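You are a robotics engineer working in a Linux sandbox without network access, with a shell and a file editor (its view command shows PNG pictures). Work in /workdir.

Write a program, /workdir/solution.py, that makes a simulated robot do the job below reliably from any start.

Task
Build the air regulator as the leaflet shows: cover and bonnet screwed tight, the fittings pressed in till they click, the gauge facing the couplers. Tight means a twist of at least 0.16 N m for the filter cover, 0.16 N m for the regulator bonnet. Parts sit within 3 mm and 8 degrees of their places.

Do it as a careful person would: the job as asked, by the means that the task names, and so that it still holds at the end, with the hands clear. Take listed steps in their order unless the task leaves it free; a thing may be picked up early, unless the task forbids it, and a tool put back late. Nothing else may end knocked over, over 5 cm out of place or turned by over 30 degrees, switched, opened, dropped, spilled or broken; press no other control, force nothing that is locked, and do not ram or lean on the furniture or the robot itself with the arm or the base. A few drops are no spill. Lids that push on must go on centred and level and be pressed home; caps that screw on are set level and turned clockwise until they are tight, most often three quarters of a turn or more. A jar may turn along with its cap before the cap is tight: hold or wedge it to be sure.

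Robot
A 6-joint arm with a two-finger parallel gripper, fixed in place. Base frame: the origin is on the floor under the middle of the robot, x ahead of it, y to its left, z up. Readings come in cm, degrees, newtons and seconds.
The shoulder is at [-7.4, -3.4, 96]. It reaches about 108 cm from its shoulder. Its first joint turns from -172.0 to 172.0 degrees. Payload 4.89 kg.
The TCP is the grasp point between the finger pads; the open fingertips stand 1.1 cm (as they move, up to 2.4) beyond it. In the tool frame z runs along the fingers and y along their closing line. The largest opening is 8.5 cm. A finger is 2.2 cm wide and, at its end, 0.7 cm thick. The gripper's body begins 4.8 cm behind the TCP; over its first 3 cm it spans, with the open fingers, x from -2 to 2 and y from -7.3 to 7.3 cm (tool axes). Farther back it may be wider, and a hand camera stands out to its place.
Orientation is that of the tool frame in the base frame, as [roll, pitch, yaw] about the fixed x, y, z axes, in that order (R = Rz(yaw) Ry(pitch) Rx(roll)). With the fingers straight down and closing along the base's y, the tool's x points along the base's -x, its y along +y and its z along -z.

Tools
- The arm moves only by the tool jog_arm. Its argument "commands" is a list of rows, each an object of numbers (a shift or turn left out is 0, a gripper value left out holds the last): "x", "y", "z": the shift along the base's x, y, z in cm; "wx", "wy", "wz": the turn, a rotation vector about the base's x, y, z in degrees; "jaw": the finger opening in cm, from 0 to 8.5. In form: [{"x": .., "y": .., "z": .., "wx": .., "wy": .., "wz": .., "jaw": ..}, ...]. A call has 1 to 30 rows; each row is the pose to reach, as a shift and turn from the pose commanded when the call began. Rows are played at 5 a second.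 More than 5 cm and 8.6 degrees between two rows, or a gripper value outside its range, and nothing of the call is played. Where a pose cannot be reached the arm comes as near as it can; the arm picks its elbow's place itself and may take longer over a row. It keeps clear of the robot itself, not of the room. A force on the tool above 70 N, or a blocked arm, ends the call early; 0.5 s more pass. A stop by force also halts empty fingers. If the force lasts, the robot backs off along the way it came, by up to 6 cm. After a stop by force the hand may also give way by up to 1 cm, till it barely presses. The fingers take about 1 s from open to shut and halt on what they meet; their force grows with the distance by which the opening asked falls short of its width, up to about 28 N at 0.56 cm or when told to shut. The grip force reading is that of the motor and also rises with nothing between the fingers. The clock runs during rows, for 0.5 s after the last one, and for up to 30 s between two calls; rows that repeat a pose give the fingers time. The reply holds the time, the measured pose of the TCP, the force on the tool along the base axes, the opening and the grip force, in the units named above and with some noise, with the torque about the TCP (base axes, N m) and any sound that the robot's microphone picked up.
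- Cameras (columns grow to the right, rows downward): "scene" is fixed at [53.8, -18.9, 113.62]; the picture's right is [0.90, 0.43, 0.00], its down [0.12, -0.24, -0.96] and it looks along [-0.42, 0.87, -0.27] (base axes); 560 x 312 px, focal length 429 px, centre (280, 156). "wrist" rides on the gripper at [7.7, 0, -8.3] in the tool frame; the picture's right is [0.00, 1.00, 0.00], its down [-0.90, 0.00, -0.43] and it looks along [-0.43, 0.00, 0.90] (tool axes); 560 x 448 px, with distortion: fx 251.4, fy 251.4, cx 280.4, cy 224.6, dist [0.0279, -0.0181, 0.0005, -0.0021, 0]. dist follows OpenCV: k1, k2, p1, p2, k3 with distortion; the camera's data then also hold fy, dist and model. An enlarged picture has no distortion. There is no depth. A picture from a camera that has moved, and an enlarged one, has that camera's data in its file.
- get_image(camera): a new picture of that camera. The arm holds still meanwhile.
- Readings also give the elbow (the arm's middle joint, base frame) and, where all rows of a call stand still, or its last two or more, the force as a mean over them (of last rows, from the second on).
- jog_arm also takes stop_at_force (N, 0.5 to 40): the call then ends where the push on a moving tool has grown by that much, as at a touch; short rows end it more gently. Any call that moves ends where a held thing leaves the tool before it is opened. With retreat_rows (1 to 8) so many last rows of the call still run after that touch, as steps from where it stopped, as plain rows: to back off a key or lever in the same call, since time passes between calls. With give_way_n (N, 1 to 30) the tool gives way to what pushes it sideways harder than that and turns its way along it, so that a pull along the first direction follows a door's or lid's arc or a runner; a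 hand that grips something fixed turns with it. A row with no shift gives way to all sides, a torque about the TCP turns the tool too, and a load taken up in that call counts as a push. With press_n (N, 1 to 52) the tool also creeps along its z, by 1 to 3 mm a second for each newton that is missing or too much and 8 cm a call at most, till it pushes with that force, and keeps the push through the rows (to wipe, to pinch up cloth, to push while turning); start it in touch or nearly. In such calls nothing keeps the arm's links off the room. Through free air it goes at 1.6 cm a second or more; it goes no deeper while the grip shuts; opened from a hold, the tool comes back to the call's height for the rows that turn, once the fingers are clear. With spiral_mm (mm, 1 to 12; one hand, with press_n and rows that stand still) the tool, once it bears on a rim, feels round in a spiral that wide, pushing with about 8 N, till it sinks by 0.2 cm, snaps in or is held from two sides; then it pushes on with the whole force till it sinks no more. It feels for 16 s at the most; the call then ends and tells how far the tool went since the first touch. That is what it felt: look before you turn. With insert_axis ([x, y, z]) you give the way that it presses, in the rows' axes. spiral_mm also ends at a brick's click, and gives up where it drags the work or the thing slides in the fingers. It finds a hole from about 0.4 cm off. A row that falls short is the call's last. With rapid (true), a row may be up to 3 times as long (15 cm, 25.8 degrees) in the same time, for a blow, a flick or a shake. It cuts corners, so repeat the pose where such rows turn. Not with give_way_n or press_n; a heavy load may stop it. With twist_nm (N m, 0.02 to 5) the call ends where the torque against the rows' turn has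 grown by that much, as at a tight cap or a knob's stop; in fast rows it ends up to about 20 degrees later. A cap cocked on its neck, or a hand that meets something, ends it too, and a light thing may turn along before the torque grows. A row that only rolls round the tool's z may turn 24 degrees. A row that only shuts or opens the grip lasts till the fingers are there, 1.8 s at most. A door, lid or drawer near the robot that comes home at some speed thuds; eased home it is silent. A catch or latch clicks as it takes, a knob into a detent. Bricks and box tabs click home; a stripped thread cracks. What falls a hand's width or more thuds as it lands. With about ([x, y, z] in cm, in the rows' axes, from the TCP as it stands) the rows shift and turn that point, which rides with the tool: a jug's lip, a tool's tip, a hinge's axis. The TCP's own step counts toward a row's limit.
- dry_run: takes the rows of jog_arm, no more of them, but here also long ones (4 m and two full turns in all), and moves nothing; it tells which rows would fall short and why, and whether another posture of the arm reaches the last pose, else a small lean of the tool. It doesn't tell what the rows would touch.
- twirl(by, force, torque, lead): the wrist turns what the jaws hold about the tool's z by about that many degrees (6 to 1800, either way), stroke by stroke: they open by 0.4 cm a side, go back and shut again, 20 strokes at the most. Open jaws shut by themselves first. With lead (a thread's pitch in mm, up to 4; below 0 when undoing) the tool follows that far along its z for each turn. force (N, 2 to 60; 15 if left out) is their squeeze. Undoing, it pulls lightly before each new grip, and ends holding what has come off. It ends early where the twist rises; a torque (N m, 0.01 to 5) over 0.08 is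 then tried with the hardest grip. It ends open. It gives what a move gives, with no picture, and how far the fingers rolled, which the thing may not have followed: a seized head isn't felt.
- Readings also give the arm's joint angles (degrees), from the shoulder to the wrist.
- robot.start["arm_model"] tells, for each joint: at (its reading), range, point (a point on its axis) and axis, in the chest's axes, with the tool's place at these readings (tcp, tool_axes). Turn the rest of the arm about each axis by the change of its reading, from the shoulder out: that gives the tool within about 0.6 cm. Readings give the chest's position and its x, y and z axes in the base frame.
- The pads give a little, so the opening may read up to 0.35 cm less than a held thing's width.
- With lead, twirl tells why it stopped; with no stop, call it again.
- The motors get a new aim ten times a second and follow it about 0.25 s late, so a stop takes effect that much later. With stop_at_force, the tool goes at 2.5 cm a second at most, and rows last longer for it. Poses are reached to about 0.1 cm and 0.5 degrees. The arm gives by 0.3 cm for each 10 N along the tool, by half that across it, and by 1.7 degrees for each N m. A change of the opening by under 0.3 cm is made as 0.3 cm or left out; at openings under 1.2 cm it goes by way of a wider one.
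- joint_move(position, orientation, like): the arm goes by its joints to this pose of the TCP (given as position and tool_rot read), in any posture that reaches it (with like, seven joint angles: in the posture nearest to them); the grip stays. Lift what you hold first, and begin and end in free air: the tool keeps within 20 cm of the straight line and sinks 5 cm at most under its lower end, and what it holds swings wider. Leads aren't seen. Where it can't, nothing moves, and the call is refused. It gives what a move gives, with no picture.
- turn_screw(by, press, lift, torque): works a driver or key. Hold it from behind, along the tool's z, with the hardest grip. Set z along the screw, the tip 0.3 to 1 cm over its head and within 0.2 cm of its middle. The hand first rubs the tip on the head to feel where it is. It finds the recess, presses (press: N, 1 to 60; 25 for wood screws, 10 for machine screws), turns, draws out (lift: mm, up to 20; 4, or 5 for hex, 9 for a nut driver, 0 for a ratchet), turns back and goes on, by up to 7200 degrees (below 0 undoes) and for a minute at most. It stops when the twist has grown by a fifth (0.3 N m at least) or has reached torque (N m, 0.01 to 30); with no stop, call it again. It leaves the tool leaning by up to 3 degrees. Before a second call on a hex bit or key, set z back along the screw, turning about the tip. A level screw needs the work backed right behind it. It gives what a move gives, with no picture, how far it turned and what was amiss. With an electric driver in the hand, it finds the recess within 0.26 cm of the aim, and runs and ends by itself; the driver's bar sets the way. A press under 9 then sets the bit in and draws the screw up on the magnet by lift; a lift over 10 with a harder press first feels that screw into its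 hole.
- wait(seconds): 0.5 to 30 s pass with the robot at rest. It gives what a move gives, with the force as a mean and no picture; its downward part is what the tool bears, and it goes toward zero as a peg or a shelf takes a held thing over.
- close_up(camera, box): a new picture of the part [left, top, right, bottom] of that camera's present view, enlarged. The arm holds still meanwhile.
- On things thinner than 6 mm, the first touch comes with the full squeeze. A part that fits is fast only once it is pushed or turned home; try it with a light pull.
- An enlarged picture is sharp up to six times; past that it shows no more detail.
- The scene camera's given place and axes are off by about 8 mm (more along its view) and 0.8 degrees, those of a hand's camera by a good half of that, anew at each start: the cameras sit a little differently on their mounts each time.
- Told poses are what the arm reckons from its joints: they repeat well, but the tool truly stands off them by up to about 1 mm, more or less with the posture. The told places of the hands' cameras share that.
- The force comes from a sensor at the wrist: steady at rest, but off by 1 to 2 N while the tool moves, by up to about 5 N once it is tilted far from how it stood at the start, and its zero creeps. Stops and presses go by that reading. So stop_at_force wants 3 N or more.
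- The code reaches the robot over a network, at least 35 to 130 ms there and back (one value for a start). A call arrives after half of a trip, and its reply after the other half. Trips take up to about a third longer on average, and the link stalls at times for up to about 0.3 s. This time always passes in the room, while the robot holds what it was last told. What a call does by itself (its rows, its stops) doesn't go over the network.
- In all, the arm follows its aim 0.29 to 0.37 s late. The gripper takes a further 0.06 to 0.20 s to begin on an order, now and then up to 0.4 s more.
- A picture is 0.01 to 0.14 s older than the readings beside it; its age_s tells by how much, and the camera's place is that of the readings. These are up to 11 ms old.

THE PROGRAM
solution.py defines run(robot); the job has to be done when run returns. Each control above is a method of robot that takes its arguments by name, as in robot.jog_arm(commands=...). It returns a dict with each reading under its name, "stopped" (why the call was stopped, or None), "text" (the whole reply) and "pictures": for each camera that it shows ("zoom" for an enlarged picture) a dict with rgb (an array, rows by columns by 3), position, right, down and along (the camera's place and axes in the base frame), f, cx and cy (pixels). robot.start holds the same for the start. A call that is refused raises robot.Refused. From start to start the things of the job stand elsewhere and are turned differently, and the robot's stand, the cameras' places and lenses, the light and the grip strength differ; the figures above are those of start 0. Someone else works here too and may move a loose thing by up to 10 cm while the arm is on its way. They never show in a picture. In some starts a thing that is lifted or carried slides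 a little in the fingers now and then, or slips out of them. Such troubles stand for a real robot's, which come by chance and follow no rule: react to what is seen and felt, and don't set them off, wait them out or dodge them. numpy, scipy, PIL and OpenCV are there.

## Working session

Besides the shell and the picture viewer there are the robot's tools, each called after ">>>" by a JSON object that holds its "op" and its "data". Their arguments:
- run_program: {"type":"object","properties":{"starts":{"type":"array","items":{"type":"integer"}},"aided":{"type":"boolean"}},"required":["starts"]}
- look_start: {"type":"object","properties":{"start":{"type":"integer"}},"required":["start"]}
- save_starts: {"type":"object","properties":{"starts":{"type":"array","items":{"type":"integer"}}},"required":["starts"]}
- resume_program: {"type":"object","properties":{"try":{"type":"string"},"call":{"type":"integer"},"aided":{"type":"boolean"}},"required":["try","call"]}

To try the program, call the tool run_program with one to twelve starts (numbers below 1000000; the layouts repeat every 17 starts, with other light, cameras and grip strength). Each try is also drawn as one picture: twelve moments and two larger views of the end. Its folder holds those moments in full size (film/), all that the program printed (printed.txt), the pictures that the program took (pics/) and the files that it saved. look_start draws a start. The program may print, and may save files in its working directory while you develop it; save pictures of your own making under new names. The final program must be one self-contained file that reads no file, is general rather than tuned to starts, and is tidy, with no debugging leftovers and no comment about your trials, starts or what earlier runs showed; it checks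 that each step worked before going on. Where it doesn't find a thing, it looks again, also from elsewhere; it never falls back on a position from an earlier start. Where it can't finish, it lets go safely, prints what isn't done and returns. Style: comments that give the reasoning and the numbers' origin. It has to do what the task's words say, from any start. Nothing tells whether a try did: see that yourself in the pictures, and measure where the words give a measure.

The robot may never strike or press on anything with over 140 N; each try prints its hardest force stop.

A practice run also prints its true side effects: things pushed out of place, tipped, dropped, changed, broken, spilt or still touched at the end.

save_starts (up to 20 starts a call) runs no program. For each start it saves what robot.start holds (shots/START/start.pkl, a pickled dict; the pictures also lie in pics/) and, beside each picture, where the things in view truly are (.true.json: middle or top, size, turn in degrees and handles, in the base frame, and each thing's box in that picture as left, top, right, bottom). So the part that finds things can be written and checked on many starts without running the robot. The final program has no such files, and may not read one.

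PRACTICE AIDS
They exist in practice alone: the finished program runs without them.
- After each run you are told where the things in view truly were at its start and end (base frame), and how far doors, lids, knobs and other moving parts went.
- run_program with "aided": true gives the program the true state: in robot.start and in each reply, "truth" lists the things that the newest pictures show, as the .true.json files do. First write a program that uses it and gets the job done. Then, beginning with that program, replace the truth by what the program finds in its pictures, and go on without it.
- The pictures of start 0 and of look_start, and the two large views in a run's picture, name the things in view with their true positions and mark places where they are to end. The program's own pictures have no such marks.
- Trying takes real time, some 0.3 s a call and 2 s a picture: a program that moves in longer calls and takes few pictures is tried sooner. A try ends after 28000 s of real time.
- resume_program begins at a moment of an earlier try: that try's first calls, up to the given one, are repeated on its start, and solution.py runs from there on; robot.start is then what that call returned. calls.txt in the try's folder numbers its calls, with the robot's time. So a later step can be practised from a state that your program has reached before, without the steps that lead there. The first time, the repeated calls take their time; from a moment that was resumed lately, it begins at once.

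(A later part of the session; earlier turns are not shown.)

View /workdir/runs/049_start105/film.png

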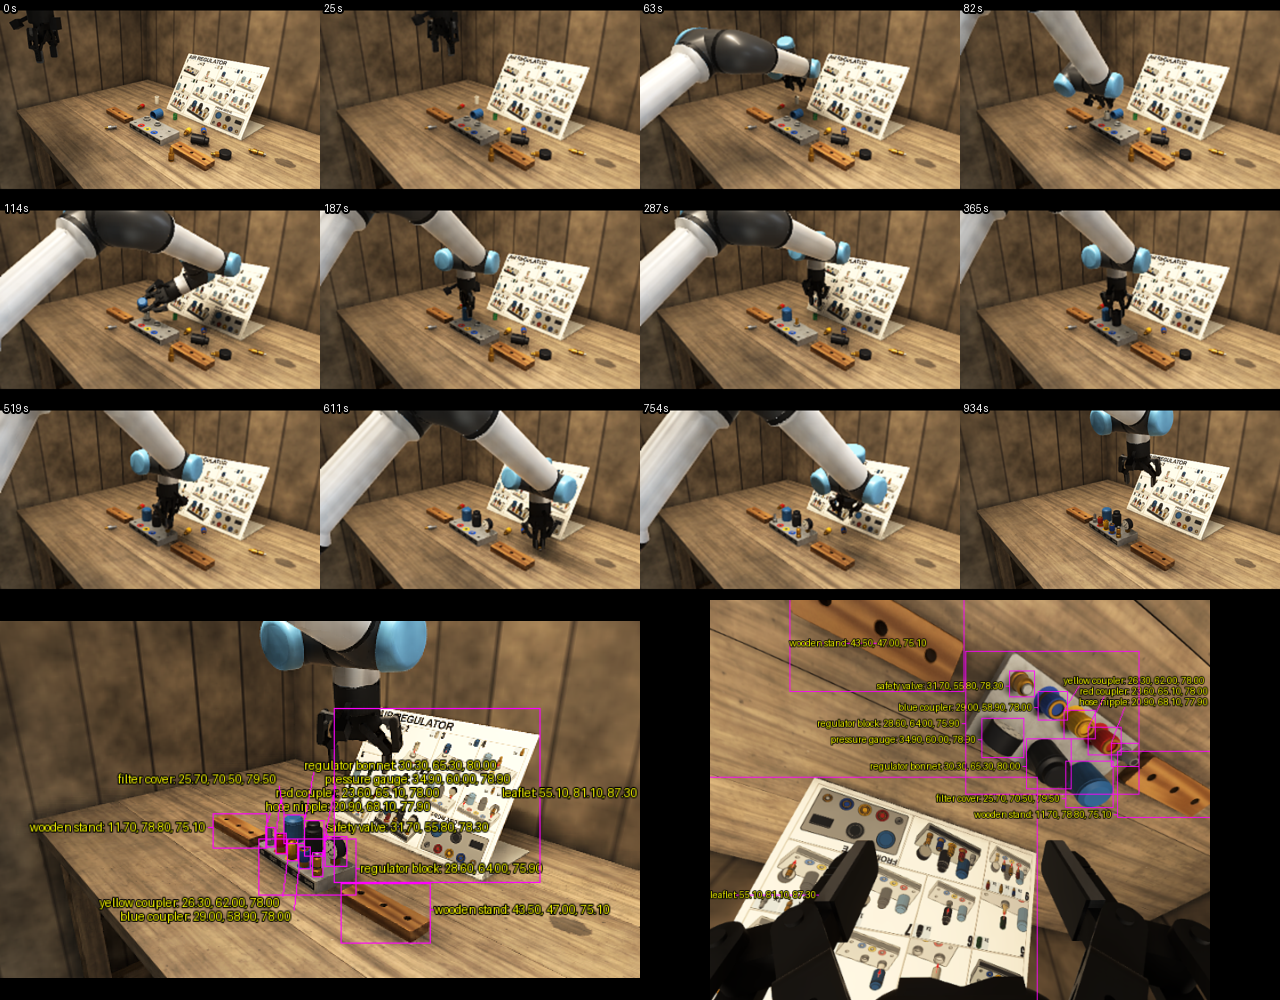

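>>> {"op": "run_program", "data": {"starts": [112,113,114,115,116,117,118,119,120,121,122,123], "aided": false}}

```text
start 112: the program ran to its end; ended at 847 s after 370 calls; force stops 0; side effects: none; picture: runs/050_start112/film.png
truly, at the start (base frame, cm): filter element middle [34.6, 63.8, 76.0], turned 121.0 degrees; valve plunger middle [65.7, 41.9, 76.5], turned -22.0 degrees; coil spring middle [37.4, 72.5, 75.5], turned 109.0 degrees; hose nipple middle [31.2, 77.4, 74.9], turned 48.0 degrees; red coupler middle [10.6, 49.9, 75.1], turned -167.0 degrees; yellow coupler middle [21.8, 47.5, 75.1], turned -158.0 degrees; blue coupler middle [23.7, 40.5, 75.1], turned -173.0 degrees; safety valve middle [25.1, 36.8, 74.9], turned 145.0 degrees; pressure gauge middle [42.0, 57.6, 75.1], turned -169.0 degrees; filter cover middle [16.1, 56.1, 76.1], turned -120.0 degrees; regulator bonnet middle [52.7, 47.0, 75.9], turned -116.0 degrees; cylinder liner middle [75.7, 15.6, 76.5], turned -45.0 degrees; wooden stand middle [43.5, 40.0, 75.1], turned -45.0 degrees; valve plate middle [84.9, 9.9, 74.5], turned -48.0 degrees
truly, at the end (base frame, cm): hose nipple middle [21.0, 60.9, 77.9], turned 145.0 degrees; red coupler middle [23.9, 58.0, 78.0], turned -154.0 degrees; yellow coupler middle [26.7, 55.1, 78.0], turned -141.0 degrees; blue coupler middle [29.6, 52.2, 78.0], turned 177.0 degrees; safety valve middle [32.5, 49.2, 78.3], turned -66.0 degrees; pressure gauge middle [35.5, 53.6, 78.9], turned -46.0 degrees; filter cover middle [25.7, 63.6, 79.5], turned -132.0 degrees; regulator bonnet middle [30.6, 58.6, 80.0], turned -113.0 degrees; wooden stand middle [43.5, 40.0, 75.1], turned -45.0 degrees; regulator block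 middle [29.0, 57.3, 75.9], turned -46.0 degrees; leaflet middle [53.0, 80.8, 87.3], turned -49.0 degrees; wooden stand middle [11.7, 71.8, 75.1], turned -45.0 degrees
Trouble: the filter element is no longer where it was
Fitted: filter element
Fitted: filter cover
Fitted: valve plunger
Fitted: coil spring
Fitted: regulator bonnet
Fitted: pressure gauge
Fitted: safety valve
Fitted: hose nipple
Fitted: blue coupler
Fitted: yellow coupler
Fitted: red coupler
The regulator is built.

start 113: the program ran to its end; ended at 894 s after 396 calls; force stops 0; side effects: none; picture: runs/050_start113/film.png
truly, at the start (base frame, cm): filter element middle [3.5, 77.1, 76.0], turned 85.0 degrees; valve plunger middle [28.8, 79.9, 76.5], turned 136.0 degrees; coil spring middle [44.0, 60.9, 75.5], turned 55.0 degrees; hose nipple middle [9.3, 91.8, 74.9], turned 84.0 degrees; red coupler middle [5.7, 56.7, 75.1], turned 22.0 degrees; yellow coupler middle [39.4, 66.5, 75.1], turned -28.0 degrees; blue coupler middle [52.3, 37.6, 75.1], turned -96.0 degrees; safety valve middle [22.6, 40.3, 74.9], turned -36.0 degrees; pressure gauge middle [17.1, 60.1, 75.1], turned 65.0 degrees; filter cover middle [-0.8, 61.7, 76.1], turned -179.0 degrees; regulator bonnet middle [60.4, 65.4, 75.9], turned -27.0 degrees; regulator block middle [29.0, 64.3, 75.9], turned -45.0 degrees; wooden stand middle [11.7, 78.8, 75.1], turned -45.0 degrees; wooden stand middle [43.5, 47.0, 75.1], turned -45.0 degrees
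truly, at the end (base frame, cm): hose nipple middle [21.0, 68.1, 77.9], turned 130.0 degrees; red coupler middle [23.7, 65.0, 78.0], turned -119.0 degrees; yellow coupler middle [26.4, 61.9, 78.0], turned -158.0 degrees; blue coupler middle [29.1, 58.8, 78.0], turned -152.0 degrees; safety valve middle [31.8, 55.8, 78.3], turned 76.0 degrees; pressure gauge middle [35.0, 59.9, 78.9], turned -49.0 degrees; filter cover middle [25.8, 70.5, 79.5], turned -12.0 degrees; regulator bonnet middle [30.4, 65.2, 80.0], turned 9.0 degrees; wooden stand middle [43.5, 47.0, 75.1], turned -45.0 degrees; regulator block middle [28.7, 64.0, 75.9], turned -49.0 degrees; leaflet middle [40.3, 90.1, 87.3], turned -47.0 degrees; wooden stand middle [11.7, 78.8, 75.1], turned -45.0 degrees
Fitted: filter element
Fitted: filter cover
Fitted: valve plunger
Fitted: coil spring
Fitted: regulator bonnet
Fitted: pressure gauge
Trouble: the safety valve slipped out of the fingers
Fitted: safety valve
Fitted: hose nipple
Fitted: blue coupler
Fitted: yellow coupler
Trouble: the red coupler slipped out of the fingers
Fitted: red coupler
The regulator is built.

start 114: the program ran to its end; ended at 825 s after 377 calls; force stops 0; side effects: none; picture: runs/050_start114/film.png
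truly, at the start (base frame, cm): filter element middle [36.0, 72.9, 76.0], turned -107.0 degrees; valve plunger middle [36.0, 34.0, 76.5], turned -14.0 degrees; coil spring middle [33.5, 26.2, 75.5], turned 19.0 degrees; hose nipple middle [6.1, 76.8, 74.9], turned 147.0 degrees; red coupler middle [18.5, 55.9, 75.1], turned -39.0 degrees; yellow coupler middle [40.8, 61.9, 75.1], turned 117.0 degrees; blue coupler middle [56.0, 54.4, 75.1], turned 124.0 degrees; safety valve middle [60.0, 34.5, 74.9], turned 126.0 degrees; pressure gauge middle [51.4, 23.4, 75.1], turned 101.0 degrees; filter cover middle [23.5, 41.4, 76.1], turned -16.0 degrees; regulator bonnet middle [66.8, 46.1, 75.9], turned -27.0 degrees; regulator block middle [32.5, 53.7, 75.9], turned -45.0 degrees; wooden stand middle [15.2, 68.2, 75.1], turned -45.0 degrees; wooden stand middle [47.0, 36.4, 75.1], turned -45.0 degrees
truly, at the end (base frame, cm): hose nipple middle [24.5, 57.3, 77.9], turned 120.0 degrees; red coupler middle [27.4, 54.4, 78.0], turned -152.0 degrees; yellow coupler middle [30.3, 51.5, 78.0], turned -160.0 degrees; blue coupler middle [33.2, 48.6, 78.0], turned -161.0 degrees; safety valve middle [36.1, 45.7, 78.3], turned -48.0 degrees; pressure gauge middle [39.1, 50.1, 78.9], turned -45.0 degrees; filter cover middle [29.2, 60.0, 79.5], turned -80.0 degrees; regulator bonnet middle [34.1, 55.0, 80.0], turned 17.0 degrees; wooden stand middle [47.0, 36.4, 75.1], turned -45.0 degrees; regulator block middle [32.5, 53.7, 75.9], turned -45.0 degrees; leaflet middle [54.2, 79.5, 87.3], turned -44.0 degrees; wooden stand middle [15.2, 68.2, 75.1], turned -45.0 degrees
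Fitted: filter element
Fitted: filter cover
Fitted: valve plunger
Fitted: coil spring
Fitted: regulator bonnet
Fitted: pressure gauge
Trouble: the safety valve does not stay still over its port
Fitted: safety valve
Fitted: hose nipple
Fitted: blue coupler
Fitted: yellow coupler
Fitted: red coupler
The regulator is built.

start 115: the program ran to its end; ended at 857 s after 376 calls; force stops 0; side effects: none; picture: runs/050_start115/film.png
truly, at the start (base frame, cm): filter element middle [40.1, 71.8, 76.0], turned -152.0 degrees; valve plunger middle [39.6, 62.2, 76.5], turned -32.0 degrees; coil spring middle [35.6, 37.1, 75.5], turned -50.0 degrees; hose nipple middle [19.0, 70.9, 74.9], turned -31.0 degrees; red coupler middle [20.3, 38.7, 75.1], turned 173.0 degrees; yellow coupler middle [7.8, 45.2, 75.1], turned 149.0 degrees; blue coupler middle [35.3, 20.3, 75.1], turned 73.0 degrees; safety valve middle [40.3, 28.5, 74.9], turned -96.0 degrees; pressure gauge middle [66.5, 30.0, 75.1], turned 40.0 degrees; filter cover middle [32.0, 86.1, 76.1], turned -1.0 degrees; regulator bonnet middle [59.1, 35.4, 75.9], turned -19.0 degrees; wooden stand middle [50.6, 32.9, 75.1], turned -45.0 degrees; cylinder liner middle [82.7, 8.5, 76.5], turned -45.0 degrees
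truly, at the end (base frame, cm): hose nipple middle [28.0, 53.8, 77.9], turned -43.0 degrees; red coupler middle [30.9, 50.9, 78.0], turned 166.0 degrees; yellow coupler middle [33.8, 48.0, 78.0], turned -160.0 degrees; blue coupler middle [36.7, 45.2, 78.0], turned 175.0 degrees; safety valve middle [39.7, 42.3, 78.3], turned -53.0 degrees; pressure gauge middle [42.6, 46.7, 78.9], turned -45.0 degrees; filter cover middle [32.6, 56.5, 79.5], turned 166.0 degrees; regulator bonnet middle [37.6, 51.6, 80.0], turned -84.0 degrees; wooden stand middle [50.6, 32.9, 75.1], turned -45.0 degrees; regulator block middle [36.0, 50.2, 75.9], turned -45.0 degrees; leaflet middle [60.1, 73.9, 87.3], turned -45.0 degrees; wooden stand middle [18.7, 64.7, 75.1], turned -45.0 degrees
Fitted: filter element
Fitted: filter cover
Fitted: valve plunger
Fitted: coil spring
Fitted: regulator bonnet
Fitted: pressure gauge
Fitted: safety valve
Fitted: hose nipple
Fitted: blue coupler
Fitted: yellow coupler
Fitted: red coupler
The regulator is built.

start 116: the program ran to its end; ended at 805 s after 361 calls; force stops 0; side effects: none; picture: runs/050_start116/film.png
truly, at the start (base frame, cm): filter element middle [41.1, 80.0, 76.0], turned 118.0 degrees; valve plunger middle [60.8, 51.7, 76.5], turned -20.0 degrees; coil spring middle [63.7, 45.3, 75.5], turned 29.0 degrees; hose nipple middle [10.5, 77.7, 74.9], turned -119.0 degrees; red coupler middle [41.6, 71.5, 75.1], turned 42.0 degrees; yellow coupler middle [26.3, 47.9, 75.1], turned 50.0 degrees; blue coupler middle [45.6, 32.3, 75.1], turned -50.0 degrees; safety valve middle [46.6, 69.4, 74.9], turned 167.0 degrees; pressure gauge middle [36.4, 46.9, 75.1], turned -37.0 degrees; filter cover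 middle [28.0, 83.0, 76.1], turned -94.0 degrees; regulator bonnet middle [56.4, 58.0, 75.9], turned -26.0 degrees; wooden stand middle [50.6, 47.0, 75.1], turned -45.0 degrees
truly, at the end (base frame, cm): hose nipple middle [28.1, 68.0, 77.9], turned 142.0 degrees; red coupler middle [30.9, 65.1, 78.0], turned 154.0 degrees; yellow coupler middle [33.8, 62.2, 78.0], turned -157.0 degrees; blue coupler middle [36.7, 59.3, 78.0], turned -158.0 degrees; safety valve middle [39.6, 56.4, 78.3], turned -34.0 degrees; pressure gauge middle [42.6, 60.7, 78.9], turned -45.0 degrees; filter cover middle [32.7, 70.7, 79.5], turned -153.0 degrees; regulator bonnet middle [37.7, 65.7, 80.0], turned -85.0 degrees; wooden stand middle [50.6, 47.0, 75.1], turned -45.0 degrees; regulator block middle [36.0, 64.4, 75.9], turned -45.0 degrees; leaflet middle [61.9, 83.1, 87.3], turned -37.0 degrees; wooden stand middle [18.7, 78.8, 75.1], turned -45.0 degrees
Fitted: filter element
Fitted: filter cover
Fitted: valve plunger
Fitted: coil spring
Fitted: regulator bonnet
Fitted: pressure gauge
Fitted: safety valve
Fitted: hose nipple
Fitted: blue coupler
Fitted: yellow coupler
Fitted: red coupler
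The regulator is built.

start 117: the program ran to its end; ended at 861 s after 381 calls; force stops 0; side effects: none; picture: runs/050_start117/film.png
truly, at the start (base frame, cm): filter element middle [48.0, 83.1, 76.0], turned -54.0 degrees; valve plunger middle [61.7, 53.2, 76.5], turned 146.0 degrees; coil spring middle [72.3, 56.4, 75.5], turned -2.0 degrees; hose nipple middle [8.6, 79.7, 74.9], turned -93.0 degrees; red coupler middle [35.5, 87.5, 75.1], turned 16.0 degrees; yellow coupler middle [37.0, 51.2, 75.1], turned 55.0 degrees; blue coupler middle [60.7, 62.0, 75.1], turned -15.0 degrees; safety valve middle [40.8, 79.5, 74.9], turned 81.0 degrees; pressure gauge middle [54.5, 68.7, 75.1], turned -135.0 degrees; filter cover middle [3.8, 82.3, 76.1], turned -104.0 degrees; regulator bonnet middle [71.9, 45.9, 75.9], turned 137.0 degrees
truly, at the end (base frame, cm): hose nipple middle [31.7, 71.6, 77.9], turned -56.0 degrees; red coupler middle [34.6, 68.7, 78.0], turned 165.0 degrees; yellow coupler middle [37.4, 65.7, 78.0], turned -162.0 degrees; blue coupler middle [40.2, 62.8, 78.0], turned -171.0 degrees; safety valve middle [43.1, 59.8, 78.3], turned -44.0 degrees; pressure gauge middle [46.1, 64.2, 78.9], turned -46.0 degrees; filter cover middle [36.4, 74.2, 79.5], turned -42.0 degrees; regulator bonnet middle [41.3, 69.2, 80.0], turned -39.0 degrees; wooden stand middle [54.1, 50.6, 75.1], turned -45.0 degrees; regulator block middle [39.6, 67.9, 75.9], turned -46.0 degrees; leaflet middle [71.1, 84.5, 87.3], turned -51.0 degrees
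Trouble: the filter element is no longer where it was
Fitted: filter element
Fitted: filter cover
Fitted: valve plunger
Fitted: coil spring
Fitted: regulator bonnet
Fitted: pressure gauge
Fitted: safety valve
Fitted: hose nipple
Fitted: blue coupler
Fitted: yellow coupler
Fitted: red coupler
The regulator is built.

start 118: the program ran to its end; ended at 795 s after 350 calls; force stops 0; side effects: none; picture: runs/050_start118/film.png
truly, at the start (base frame, cm): filter element middle [45.7, 69.0, 76.0], turned 144.0 degrees; valve plunger middle [20.1, 50.4, 76.5], turned 146.0 degrees; coil spring middle [32.1, 75.1, 75.5], turned -93.0 degrees; hose nipple middle [17.3, 96.7, 74.9], turned -91.0 degrees; red coupler middle [7.2, 71.7, 75.1], turned 17.0 degrees; yellow coupler middle [27.7, 83.7, 75.1], turned -17.0 degrees; blue coupler middle [61.9, 60.7, 75.1], turned -57.0 degrees; safety valve middle [45.2, 58.3, 74.9], turned 167.0 degrees; pressure gauge middle [47.4, 36.3, 75.1], turned -39.0 degrees; filter cover middle [16.8, 61.4, 76.1], turned -74.0 degrees; regulator bonnet middle [51.9, 63.3, 75.9], turned -127.0 degrees; wooden stand middle [40.0, 50.6, 75.1], turned -45.0 degrees; regulator block middle [25.5, 67.9, 75.9], turned -45.0 degrees
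truly, at the end (base frame, cm): hose nipple middle [17.5, 71.5, 77.9], turned 134.0 degrees; red coupler middle [20.4, 68.6, 78.0], turned 164.0 degrees; yellow coupler middle [23.3, 65.7, 78.0], turned -160.0 degrees; blue coupler middle [26.2, 62.8, 78.0], turned -147.0 degrees; safety valve middle [29.1, 59.9, 78.3], turned -56.0 degrees; pressure gauge middle [32.0, 64.3, 78.9], turned -45.0 degrees; filter cover middle [22.1, 74.2, 79.5], turned -147.0 degrees; regulator bonnet middle [27.1, 69.2, 80.0], turned -106.0 degrees; regulator block middle [25.5, 67.9, 75.9], turned -45.0 degrees; wooden stand middle [40.0, 50.6, 75.1], turned -45.0 degrees; leaflet middle [49.4, 92.1, 87.3], turned -43.0 degrees; wooden stand middle [8.1, 82.4, 75.1], turned -45.0 degrees
Fitted: filter element
Fitted: filter cover
Fitted: valve plunger
Fitted: coil spring
Fitted: regulator bonnet
Fitted: pressure gauge
Fitted: safety valve
Trouble: there is no room to set the hose nipple in
Fitted: hose nipple
Fitted: blue coupler
Fitted: yellow coupler
Fitted: red coupler
The regulator is built.

start 119: the program ran to its end; ended at 879 s after 377 calls; force stops 0; side effects: none; picture: runs/050_start119/film.png
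truly, at the start (base frame, cm): filter element middle [35.2, 72.1, 76.0], turned 110.0 degrees; valve plunger middle [32.9, 65.3, 76.5], turned 16.0 degrees; coil spring middle [41.6, 71.1, 75.5], turned -76.0 degrees; hose nipple middle [9.4, 70.8, 74.9], turned -164.0 degrees; red coupler middle [13.7, 76.9, 75.1], turned 119.0 degrees; yellow coupler middle [-0.3, 71.5, 75.1], turned 148.0 degrees; blue coupler middle [5.5, 58.8, 75.1], turned 26.0 degrees; safety valve middle [26.1, 73.7, 74.9], turned -106.0 degrees; pressure gauge middle [21.1, 48.5, 75.1], turned -109.0 degrees; filter cover middle [22.7, 87.4, 76.1], turned 0.0 degrees; regulator bonnet middle [47.1, 54.2, 75.9], turned -6.0 degrees; regulator block middle [21.9, 64.3, 75.9], turned -45.0 degrees
truly, at the end (base frame, cm): hose nipple middle [14.0, 68.1, 77.9], turned 165.0 degrees; red coupler middle [16.9, 65.1, 78.0], turned 154.0 degrees; yellow coupler middle [19.7, 62.2, 78.0], turned -151.0 degrees; blue coupler middle [22.6, 59.2, 78.0], turned -151.0 degrees; safety valve middle [25.5, 56.3, 78.3], turned -44.0 degrees; pressure gauge middle [28.5, 60.7, 78.9], turned -46.0 degrees; filter cover middle [18.7, 70.7, 79.5], turned -3.0 degrees; regulator bonnet middle [23.6, 65.7, 80.0], turned -12.0 degrees; regulator block middle [21.9, 64.3, 75.9], turned -46.0 degrees; wooden stand middle [36.4, 47.0, 75.1], turned -45.0 degrees; leaflet middle [40.7, 91.4, 87.3], turned -45.0 degrees; wooden stand middle [4.6, 78.8, 75.1], turned -45.0 degrees
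Fitted: filter element
Fitted: filter cover
Fitted: valve plunger
Fitted: coil spring
Fitted: regulator bonnet
Fitted: pressure gauge
Fitted: safety valve
Fitted: hose nipple
Fitted: blue coupler
Fitted: yellow coupler
Fitted: red coupler
The regulator is built.

start 120: the program ran to its end; ended at 855 s after 371 calls; force stops 0; side effects: none; picture: runs/050_start120/film.png
truly, at the start (base frame, cm): filter element middle [44.8, 53.5, 76.0], turned 35.0 degrees; valve plunger middle [79.0, 7.5, 76.5], turned 119.0 degrees; coil spring middle [51.8, 4.2, 75.5], turned -79.0 degrees; hose nipple middle [64.3, 58.7, 74.9], turned -84.0 degrees; red coupler middle [74.1, 44.8, 75.1], turned 137.0 degrees; yellow coupler middle [71.1, 28.3, 75.1], turned -60.0 degrees; blue coupler middle [69.8, -4.6, 75.1], turned -92.0 degrees; safety valve middle [48.1, 10.9, 74.9], turned 153.0 degrees; pressure gauge middle [76.4, 17.3, 75.1], turned 111.0 degrees; filter cover middle [75.4, 36.5, 76.1], turned -116.0 degrees; regulator bonnet middle [45.7, -3.2, 75.9], turned 130.0 degrees; wooden stand middle [59.0, 2.5, 75.1], turned -90.0 degrees; regulator block middle [61.0, 25.0, 75.9], turned -90.0 degrees
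truly, at the end (base frame, cm): hose nipple middle [57.9, 33.2, 77.9], turned 98.0 degrees; red coupler middle [57.9, 29.1, 78.0], turned 177.0 degrees; yellow coupler middle [57.9, 25.0, 78.0], turned 138.0 degrees; blue coupler middle [57.9, 20.9, 78.0], turned 160.0 degrees; safety valve middle [57.9, 16.8, 78.3], turned -146.0 degrees; pressure gauge middle [63.1, 17.8, 78.9], turned -90.0 degrees; filter cover middle [63.1, 31.8, 79.5], turned 122.0 degrees; regulator bonnet middle [63.1, 24.8, 80.0], turned 19.0 degrees; wooden stand middle [59.0, 2.5, 75.1], turned -90.0 degrees; regulator block middle [61.0, 25.0, 75.9], turned -90.0 degrees; leaflet middle [96.0, 21.0, 87.3], turned -95.0 degrees; wooden stand middle [59.0, 47.5, 75.1], turned -90.0 degrees
Fitted: filter element
Fitted: filter cover
Fitted: valve plunger
Fitted: coil spring
Trouble: the regulator bonnet is no longer where it was
Fitted: regulator bonnet
Fitted: pressure gauge
Trouble: the safety valve slipped out of the fingers
Fitted: safety valve
Fitted: hose nipple
Fitted: blue coupler
Fitted: yellow coupler
Fitted: red coupler
The regulator is built.

start 121: the program ran to its end; ended at 804 s after 343 calls; force stops 0; side effects: none; picture: runs/050_start121/film.png
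truly, at the start (base frame, cm): filter element middle [64.9, 12.1, 76.0], turned -52.0 degrees; valve plunger middle [63.1, -14.3, 76.5], turned -80.0 degrees; coil spring middle [62.5, -5.3, 75.5], turned -115.0 degrees; hose nipple middle [71.9, 9.9, 74.9], turned 118.0 degrees; red coupler middle [55.1, 47.7, 75.1], turned -72.0 degrees; yellow coupler middle [42.2, 21.5, 75.1], turned 73.0 degrees; blue coupler middle [70.2, -0.5, 75.1], turned 86.0 degrees; safety valve middle [46.9, -1.8, 74.9], turned 44.0 degrees; pressure gauge middle [54.8, -27.3, 75.1], turned -88.0 degrees; filter cover middle [34.4, 32.3, 76.1], turned 146.0 degrees; regulator bonnet middle [72.3, -28.7, 75.9], turned -157.0 degrees; regulator block middle [56.0, 10.0, 75.9], turned -90.0 degrees; leaflet middle [88.6, -1.4, 87.3], turned -92.0 degrees; wooden stand middle [54.0, -12.5, 75.1], turned -90.0 degrees; wooden stand middle [54.0, 32.5, 75.1], turned -90.0 degrees
truly, at the end (base frame, cm): hose nipple middle [53.1, 18.6, 77.9], turned 94.0 degrees; red coupler middle [52.7, 14.5, 78.0], turned 105.0 degrees; yellow coupler middle [52.4, 10.4, 78.0], turned 153.0 degrees; blue coupler middle [52.1, 6.3, 78.0], turned 142.0 degrees; safety valve middle [51.8, 2.2, 78.3], turned -112.0 degrees; pressure gauge middle [57.0, 2.8, 78.9], turned -94.0 degrees; filter cover middle [58.1, 16.8, 79.5], turned -114.0 degrees; regulator bonnet middle [57.6, 9.8, 80.0], turned 150.0 degrees; wooden stand middle [54.0, -12.5, 75.1], turned -90.0 degrees; regulator block middle [55.5, 10.2, 75.9], turned -94.0 degrees; leaflet middle [88.6, -1.4, 87.3], turned -92.0 degrees; wooden stand middle [54.0, 32.5, 75.1], turned -90.0 degrees
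Fitted: filter element
Fitted: filter cover
Fitted: valve plunger
Fitted: coil spring
Fitted: regulator bonnet
Fitted: pressure gauge
Fitted: safety valve
Fitted: hose nipple
Fitted: blue coupler
Fitted: yellow coupler
Fitted: red coupler
The regulator is built.

start 122: the program ran to its end; ended at 886 s after 391 calls; force stops 0; side effects: none; picture: runs/050_start122/film.png
truly, at the start (base frame, cm): filter element middle [28.1, 97.2, 76.0], turned -69.0 degrees; valve plunger middle [36.6, 45.0, 76.5], turned -98.0 degrees; coil spring middle [37.8, 77.4, 75.5], turned 7.0 degrees; hose nipple middle [10.7, 66.1, 74.9], turned 21.0 degrees; red coupler middle [20.3, 89.1, 75.1], turned -117.0 degrees; yellow coupler middle [42.7, 63.6, 75.1], turned -116.0 degrees; blue coupler middle [49.6, 66.1, 75.1], turned 88.0 degrees; safety valve middle [66.5, 50.5, 74.9], turned -24.0 degrees; pressure gauge middle [53.6, 48.1, 75.1], turned 90.0 degrees; filter cover middle [29.5, 78.7, 76.1], turned 49.0 degrees; regulator bonnet middle [47.2, 56.3, 75.9], turned -20.0 degrees; wooden stand middle [43.5, 47.0, 75.1], turned -45.0 degrees; regulator block middle [29.0, 64.3, 75.9], turned -45.0 degrees
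truly, at the end (base frame, cm): hose nipple middle [20.9, 68.0, 77.9], turned 143.0 degrees; red coupler middle [23.7, 65.0, 78.0], turned 127.0 degrees; yellow coupler middle [26.6, 62.0, 78.0], turned -160.0 degrees; blue coupler middle [29.4, 59.1, 78.0], turned -105.0 degrees; safety valve middle [32.2, 56.1, 78.3], turned -36.0 degrees; pressure gauge middle [35.3, 60.4, 78.9], turned -46.0 degrees; filter cover middle [25.6, 70.5, 79.5], turned 1.0 degrees; regulator bonnet middle [30.5, 65.5, 80.0], turned -34.0 degrees; wooden stand middle [43.5, 47.0, 75.1], turned -45.0 degrees; regulator block middle [28.8, 64.2, 75.9], turned -46.0 degrees; leaflet middle [55.1, 81.1, 87.3], turned -45.0 degrees; wooden stand middle [11.7, 78.8, 75.1], turned -45.0 degrees
Trouble: the filter element is no longer where it was
Fitted: filter element
Fitted: filter cover
Fitted: valve plunger
Fitted: coil spring
Fitted: regulator bonnet
Fitted: pressure gauge
Fitted: safety valve
Fitted: hose nipple
Trouble: the blue coupler slipped out of the fingers
Fitted: blue coupler
Fitted: yellow coupler
Fitted: red coupler
The regulator is built.

start 123: the program ran to its end; ended at 893 s after 388 calls; force stops 0; side effects: none; picture: runs/050_start123/film.png
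truly, at the start (base frame, cm): filter element middle [13.2, 95.1, 76.0], turned 8.0 degrees; valve plunger middle [28.6, 43.6, 76.5], turned 22.0 degrees; coil spring middle [50.7, 37.0, 75.5], turned -111.0 degrees; hose nipple middle [22.8, 90.6, 74.9], turned 29.0 degrees; red coupler middle [35.4, 80.5, 75.1], turned -172.0 degrees; yellow coupler middle [18.5, 84.2, 75.1], turned -137.0 degrees; blue coupler middle [48.5, 63.0, 75.1], turned -72.0 degrees; safety valve middle [38.3, 69.9, 74.9], turned 128.0 degrees; pressure gauge middle [41.7, 28.4, 75.1], turned 171.0 degrees; filter cover middle [6.1, 68.5, 76.1], turned 141.0 degrees; regulator bonnet middle [25.5, 34.7, 75.9], turned -50.0 degrees; wooden stand middle [43.5, 47.0, 75.1], turned -45.0 degrees; regulator block middle [29.0, 64.3, 75.9], turned -45.0 degrees; cylinder liner middle [75.7, 22.6, 76.5], turned -45.0 degrees
truly, at the end (base frame, cm): hose nipple middle [21.0, 67.9, 77.9], turned 125.0 degrees; red coupler middle [23.9, 65.0, 78.0], turned 154.0 degrees; yellow coupler middle [26.8, 62.1, 78.0], turned -177.0 degrees; blue coupler middle [29.7, 59.3, 78.0], turned -159.0 degrees; safety valve middle [32.6, 56.4, 78.3], turned -52.0 degrees; pressure gauge middle [35.6, 60.7, 78.9], turned -45.0 degrees; filter cover middle [25.7, 70.6, 79.5], turned 153.0 degrees; regulator bonnet middle [30.6, 65.7, 80.0], turned -91.0 degrees; wooden stand middle [43.5, 47.0, 75.1], turned -45.0 degrees; regulator block middle [29.0, 64.3, 75.9], turned -45.0 degrees; leaflet middle [50.0, 89.7, 87.3], turned -40.0 degrees; wooden stand middle [11.7, 78.8, 75.1], turned -45.0 degrees
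Fitted: filter element
Fitted: filter cover
Fitted: valve plunger
Fitted: coil spring
Fitted: regulator bonnet
Fitted: pressure gauge
Fitted: safety valve
Fitted: hose nipple
Fitted: blue coupler
Fitted: yellow coupler
Fitted: red coupler
The regulator is built.
```

```bash
cd /workdir; cmp solution.py dev/v5final.py && cmp solution.py runs/050_start123/solution.py && echo same; ls -d runs/049_* runs/050_* | wc -l; cat runs/049_*/printed.txt runs/050_*/printed.txt | grep -v Fitted | sed -E 's/the (filter element|filter cover|valve plunger|coil spring|regulator bonnet|pressure gauge|safety valve|hose nipple|[a-z]+ coupler)/the PART/' | sort | uniq -c; grep -l slipped runs/049_*/printed.txt runs/050_*/printed.txt | wc -l; grep -n -E "note\(|pickle|open\(|truth" solution.py
```

```text
same
24
     24 The regulator is built.
      1 Trouble: the PART does not stay still over its port
      7 Trouble: the PART is no longer where it was
     12 Trouble: the PART slipped out of the fingers
      1 Trouble: there is no room to set the PART in
8
```

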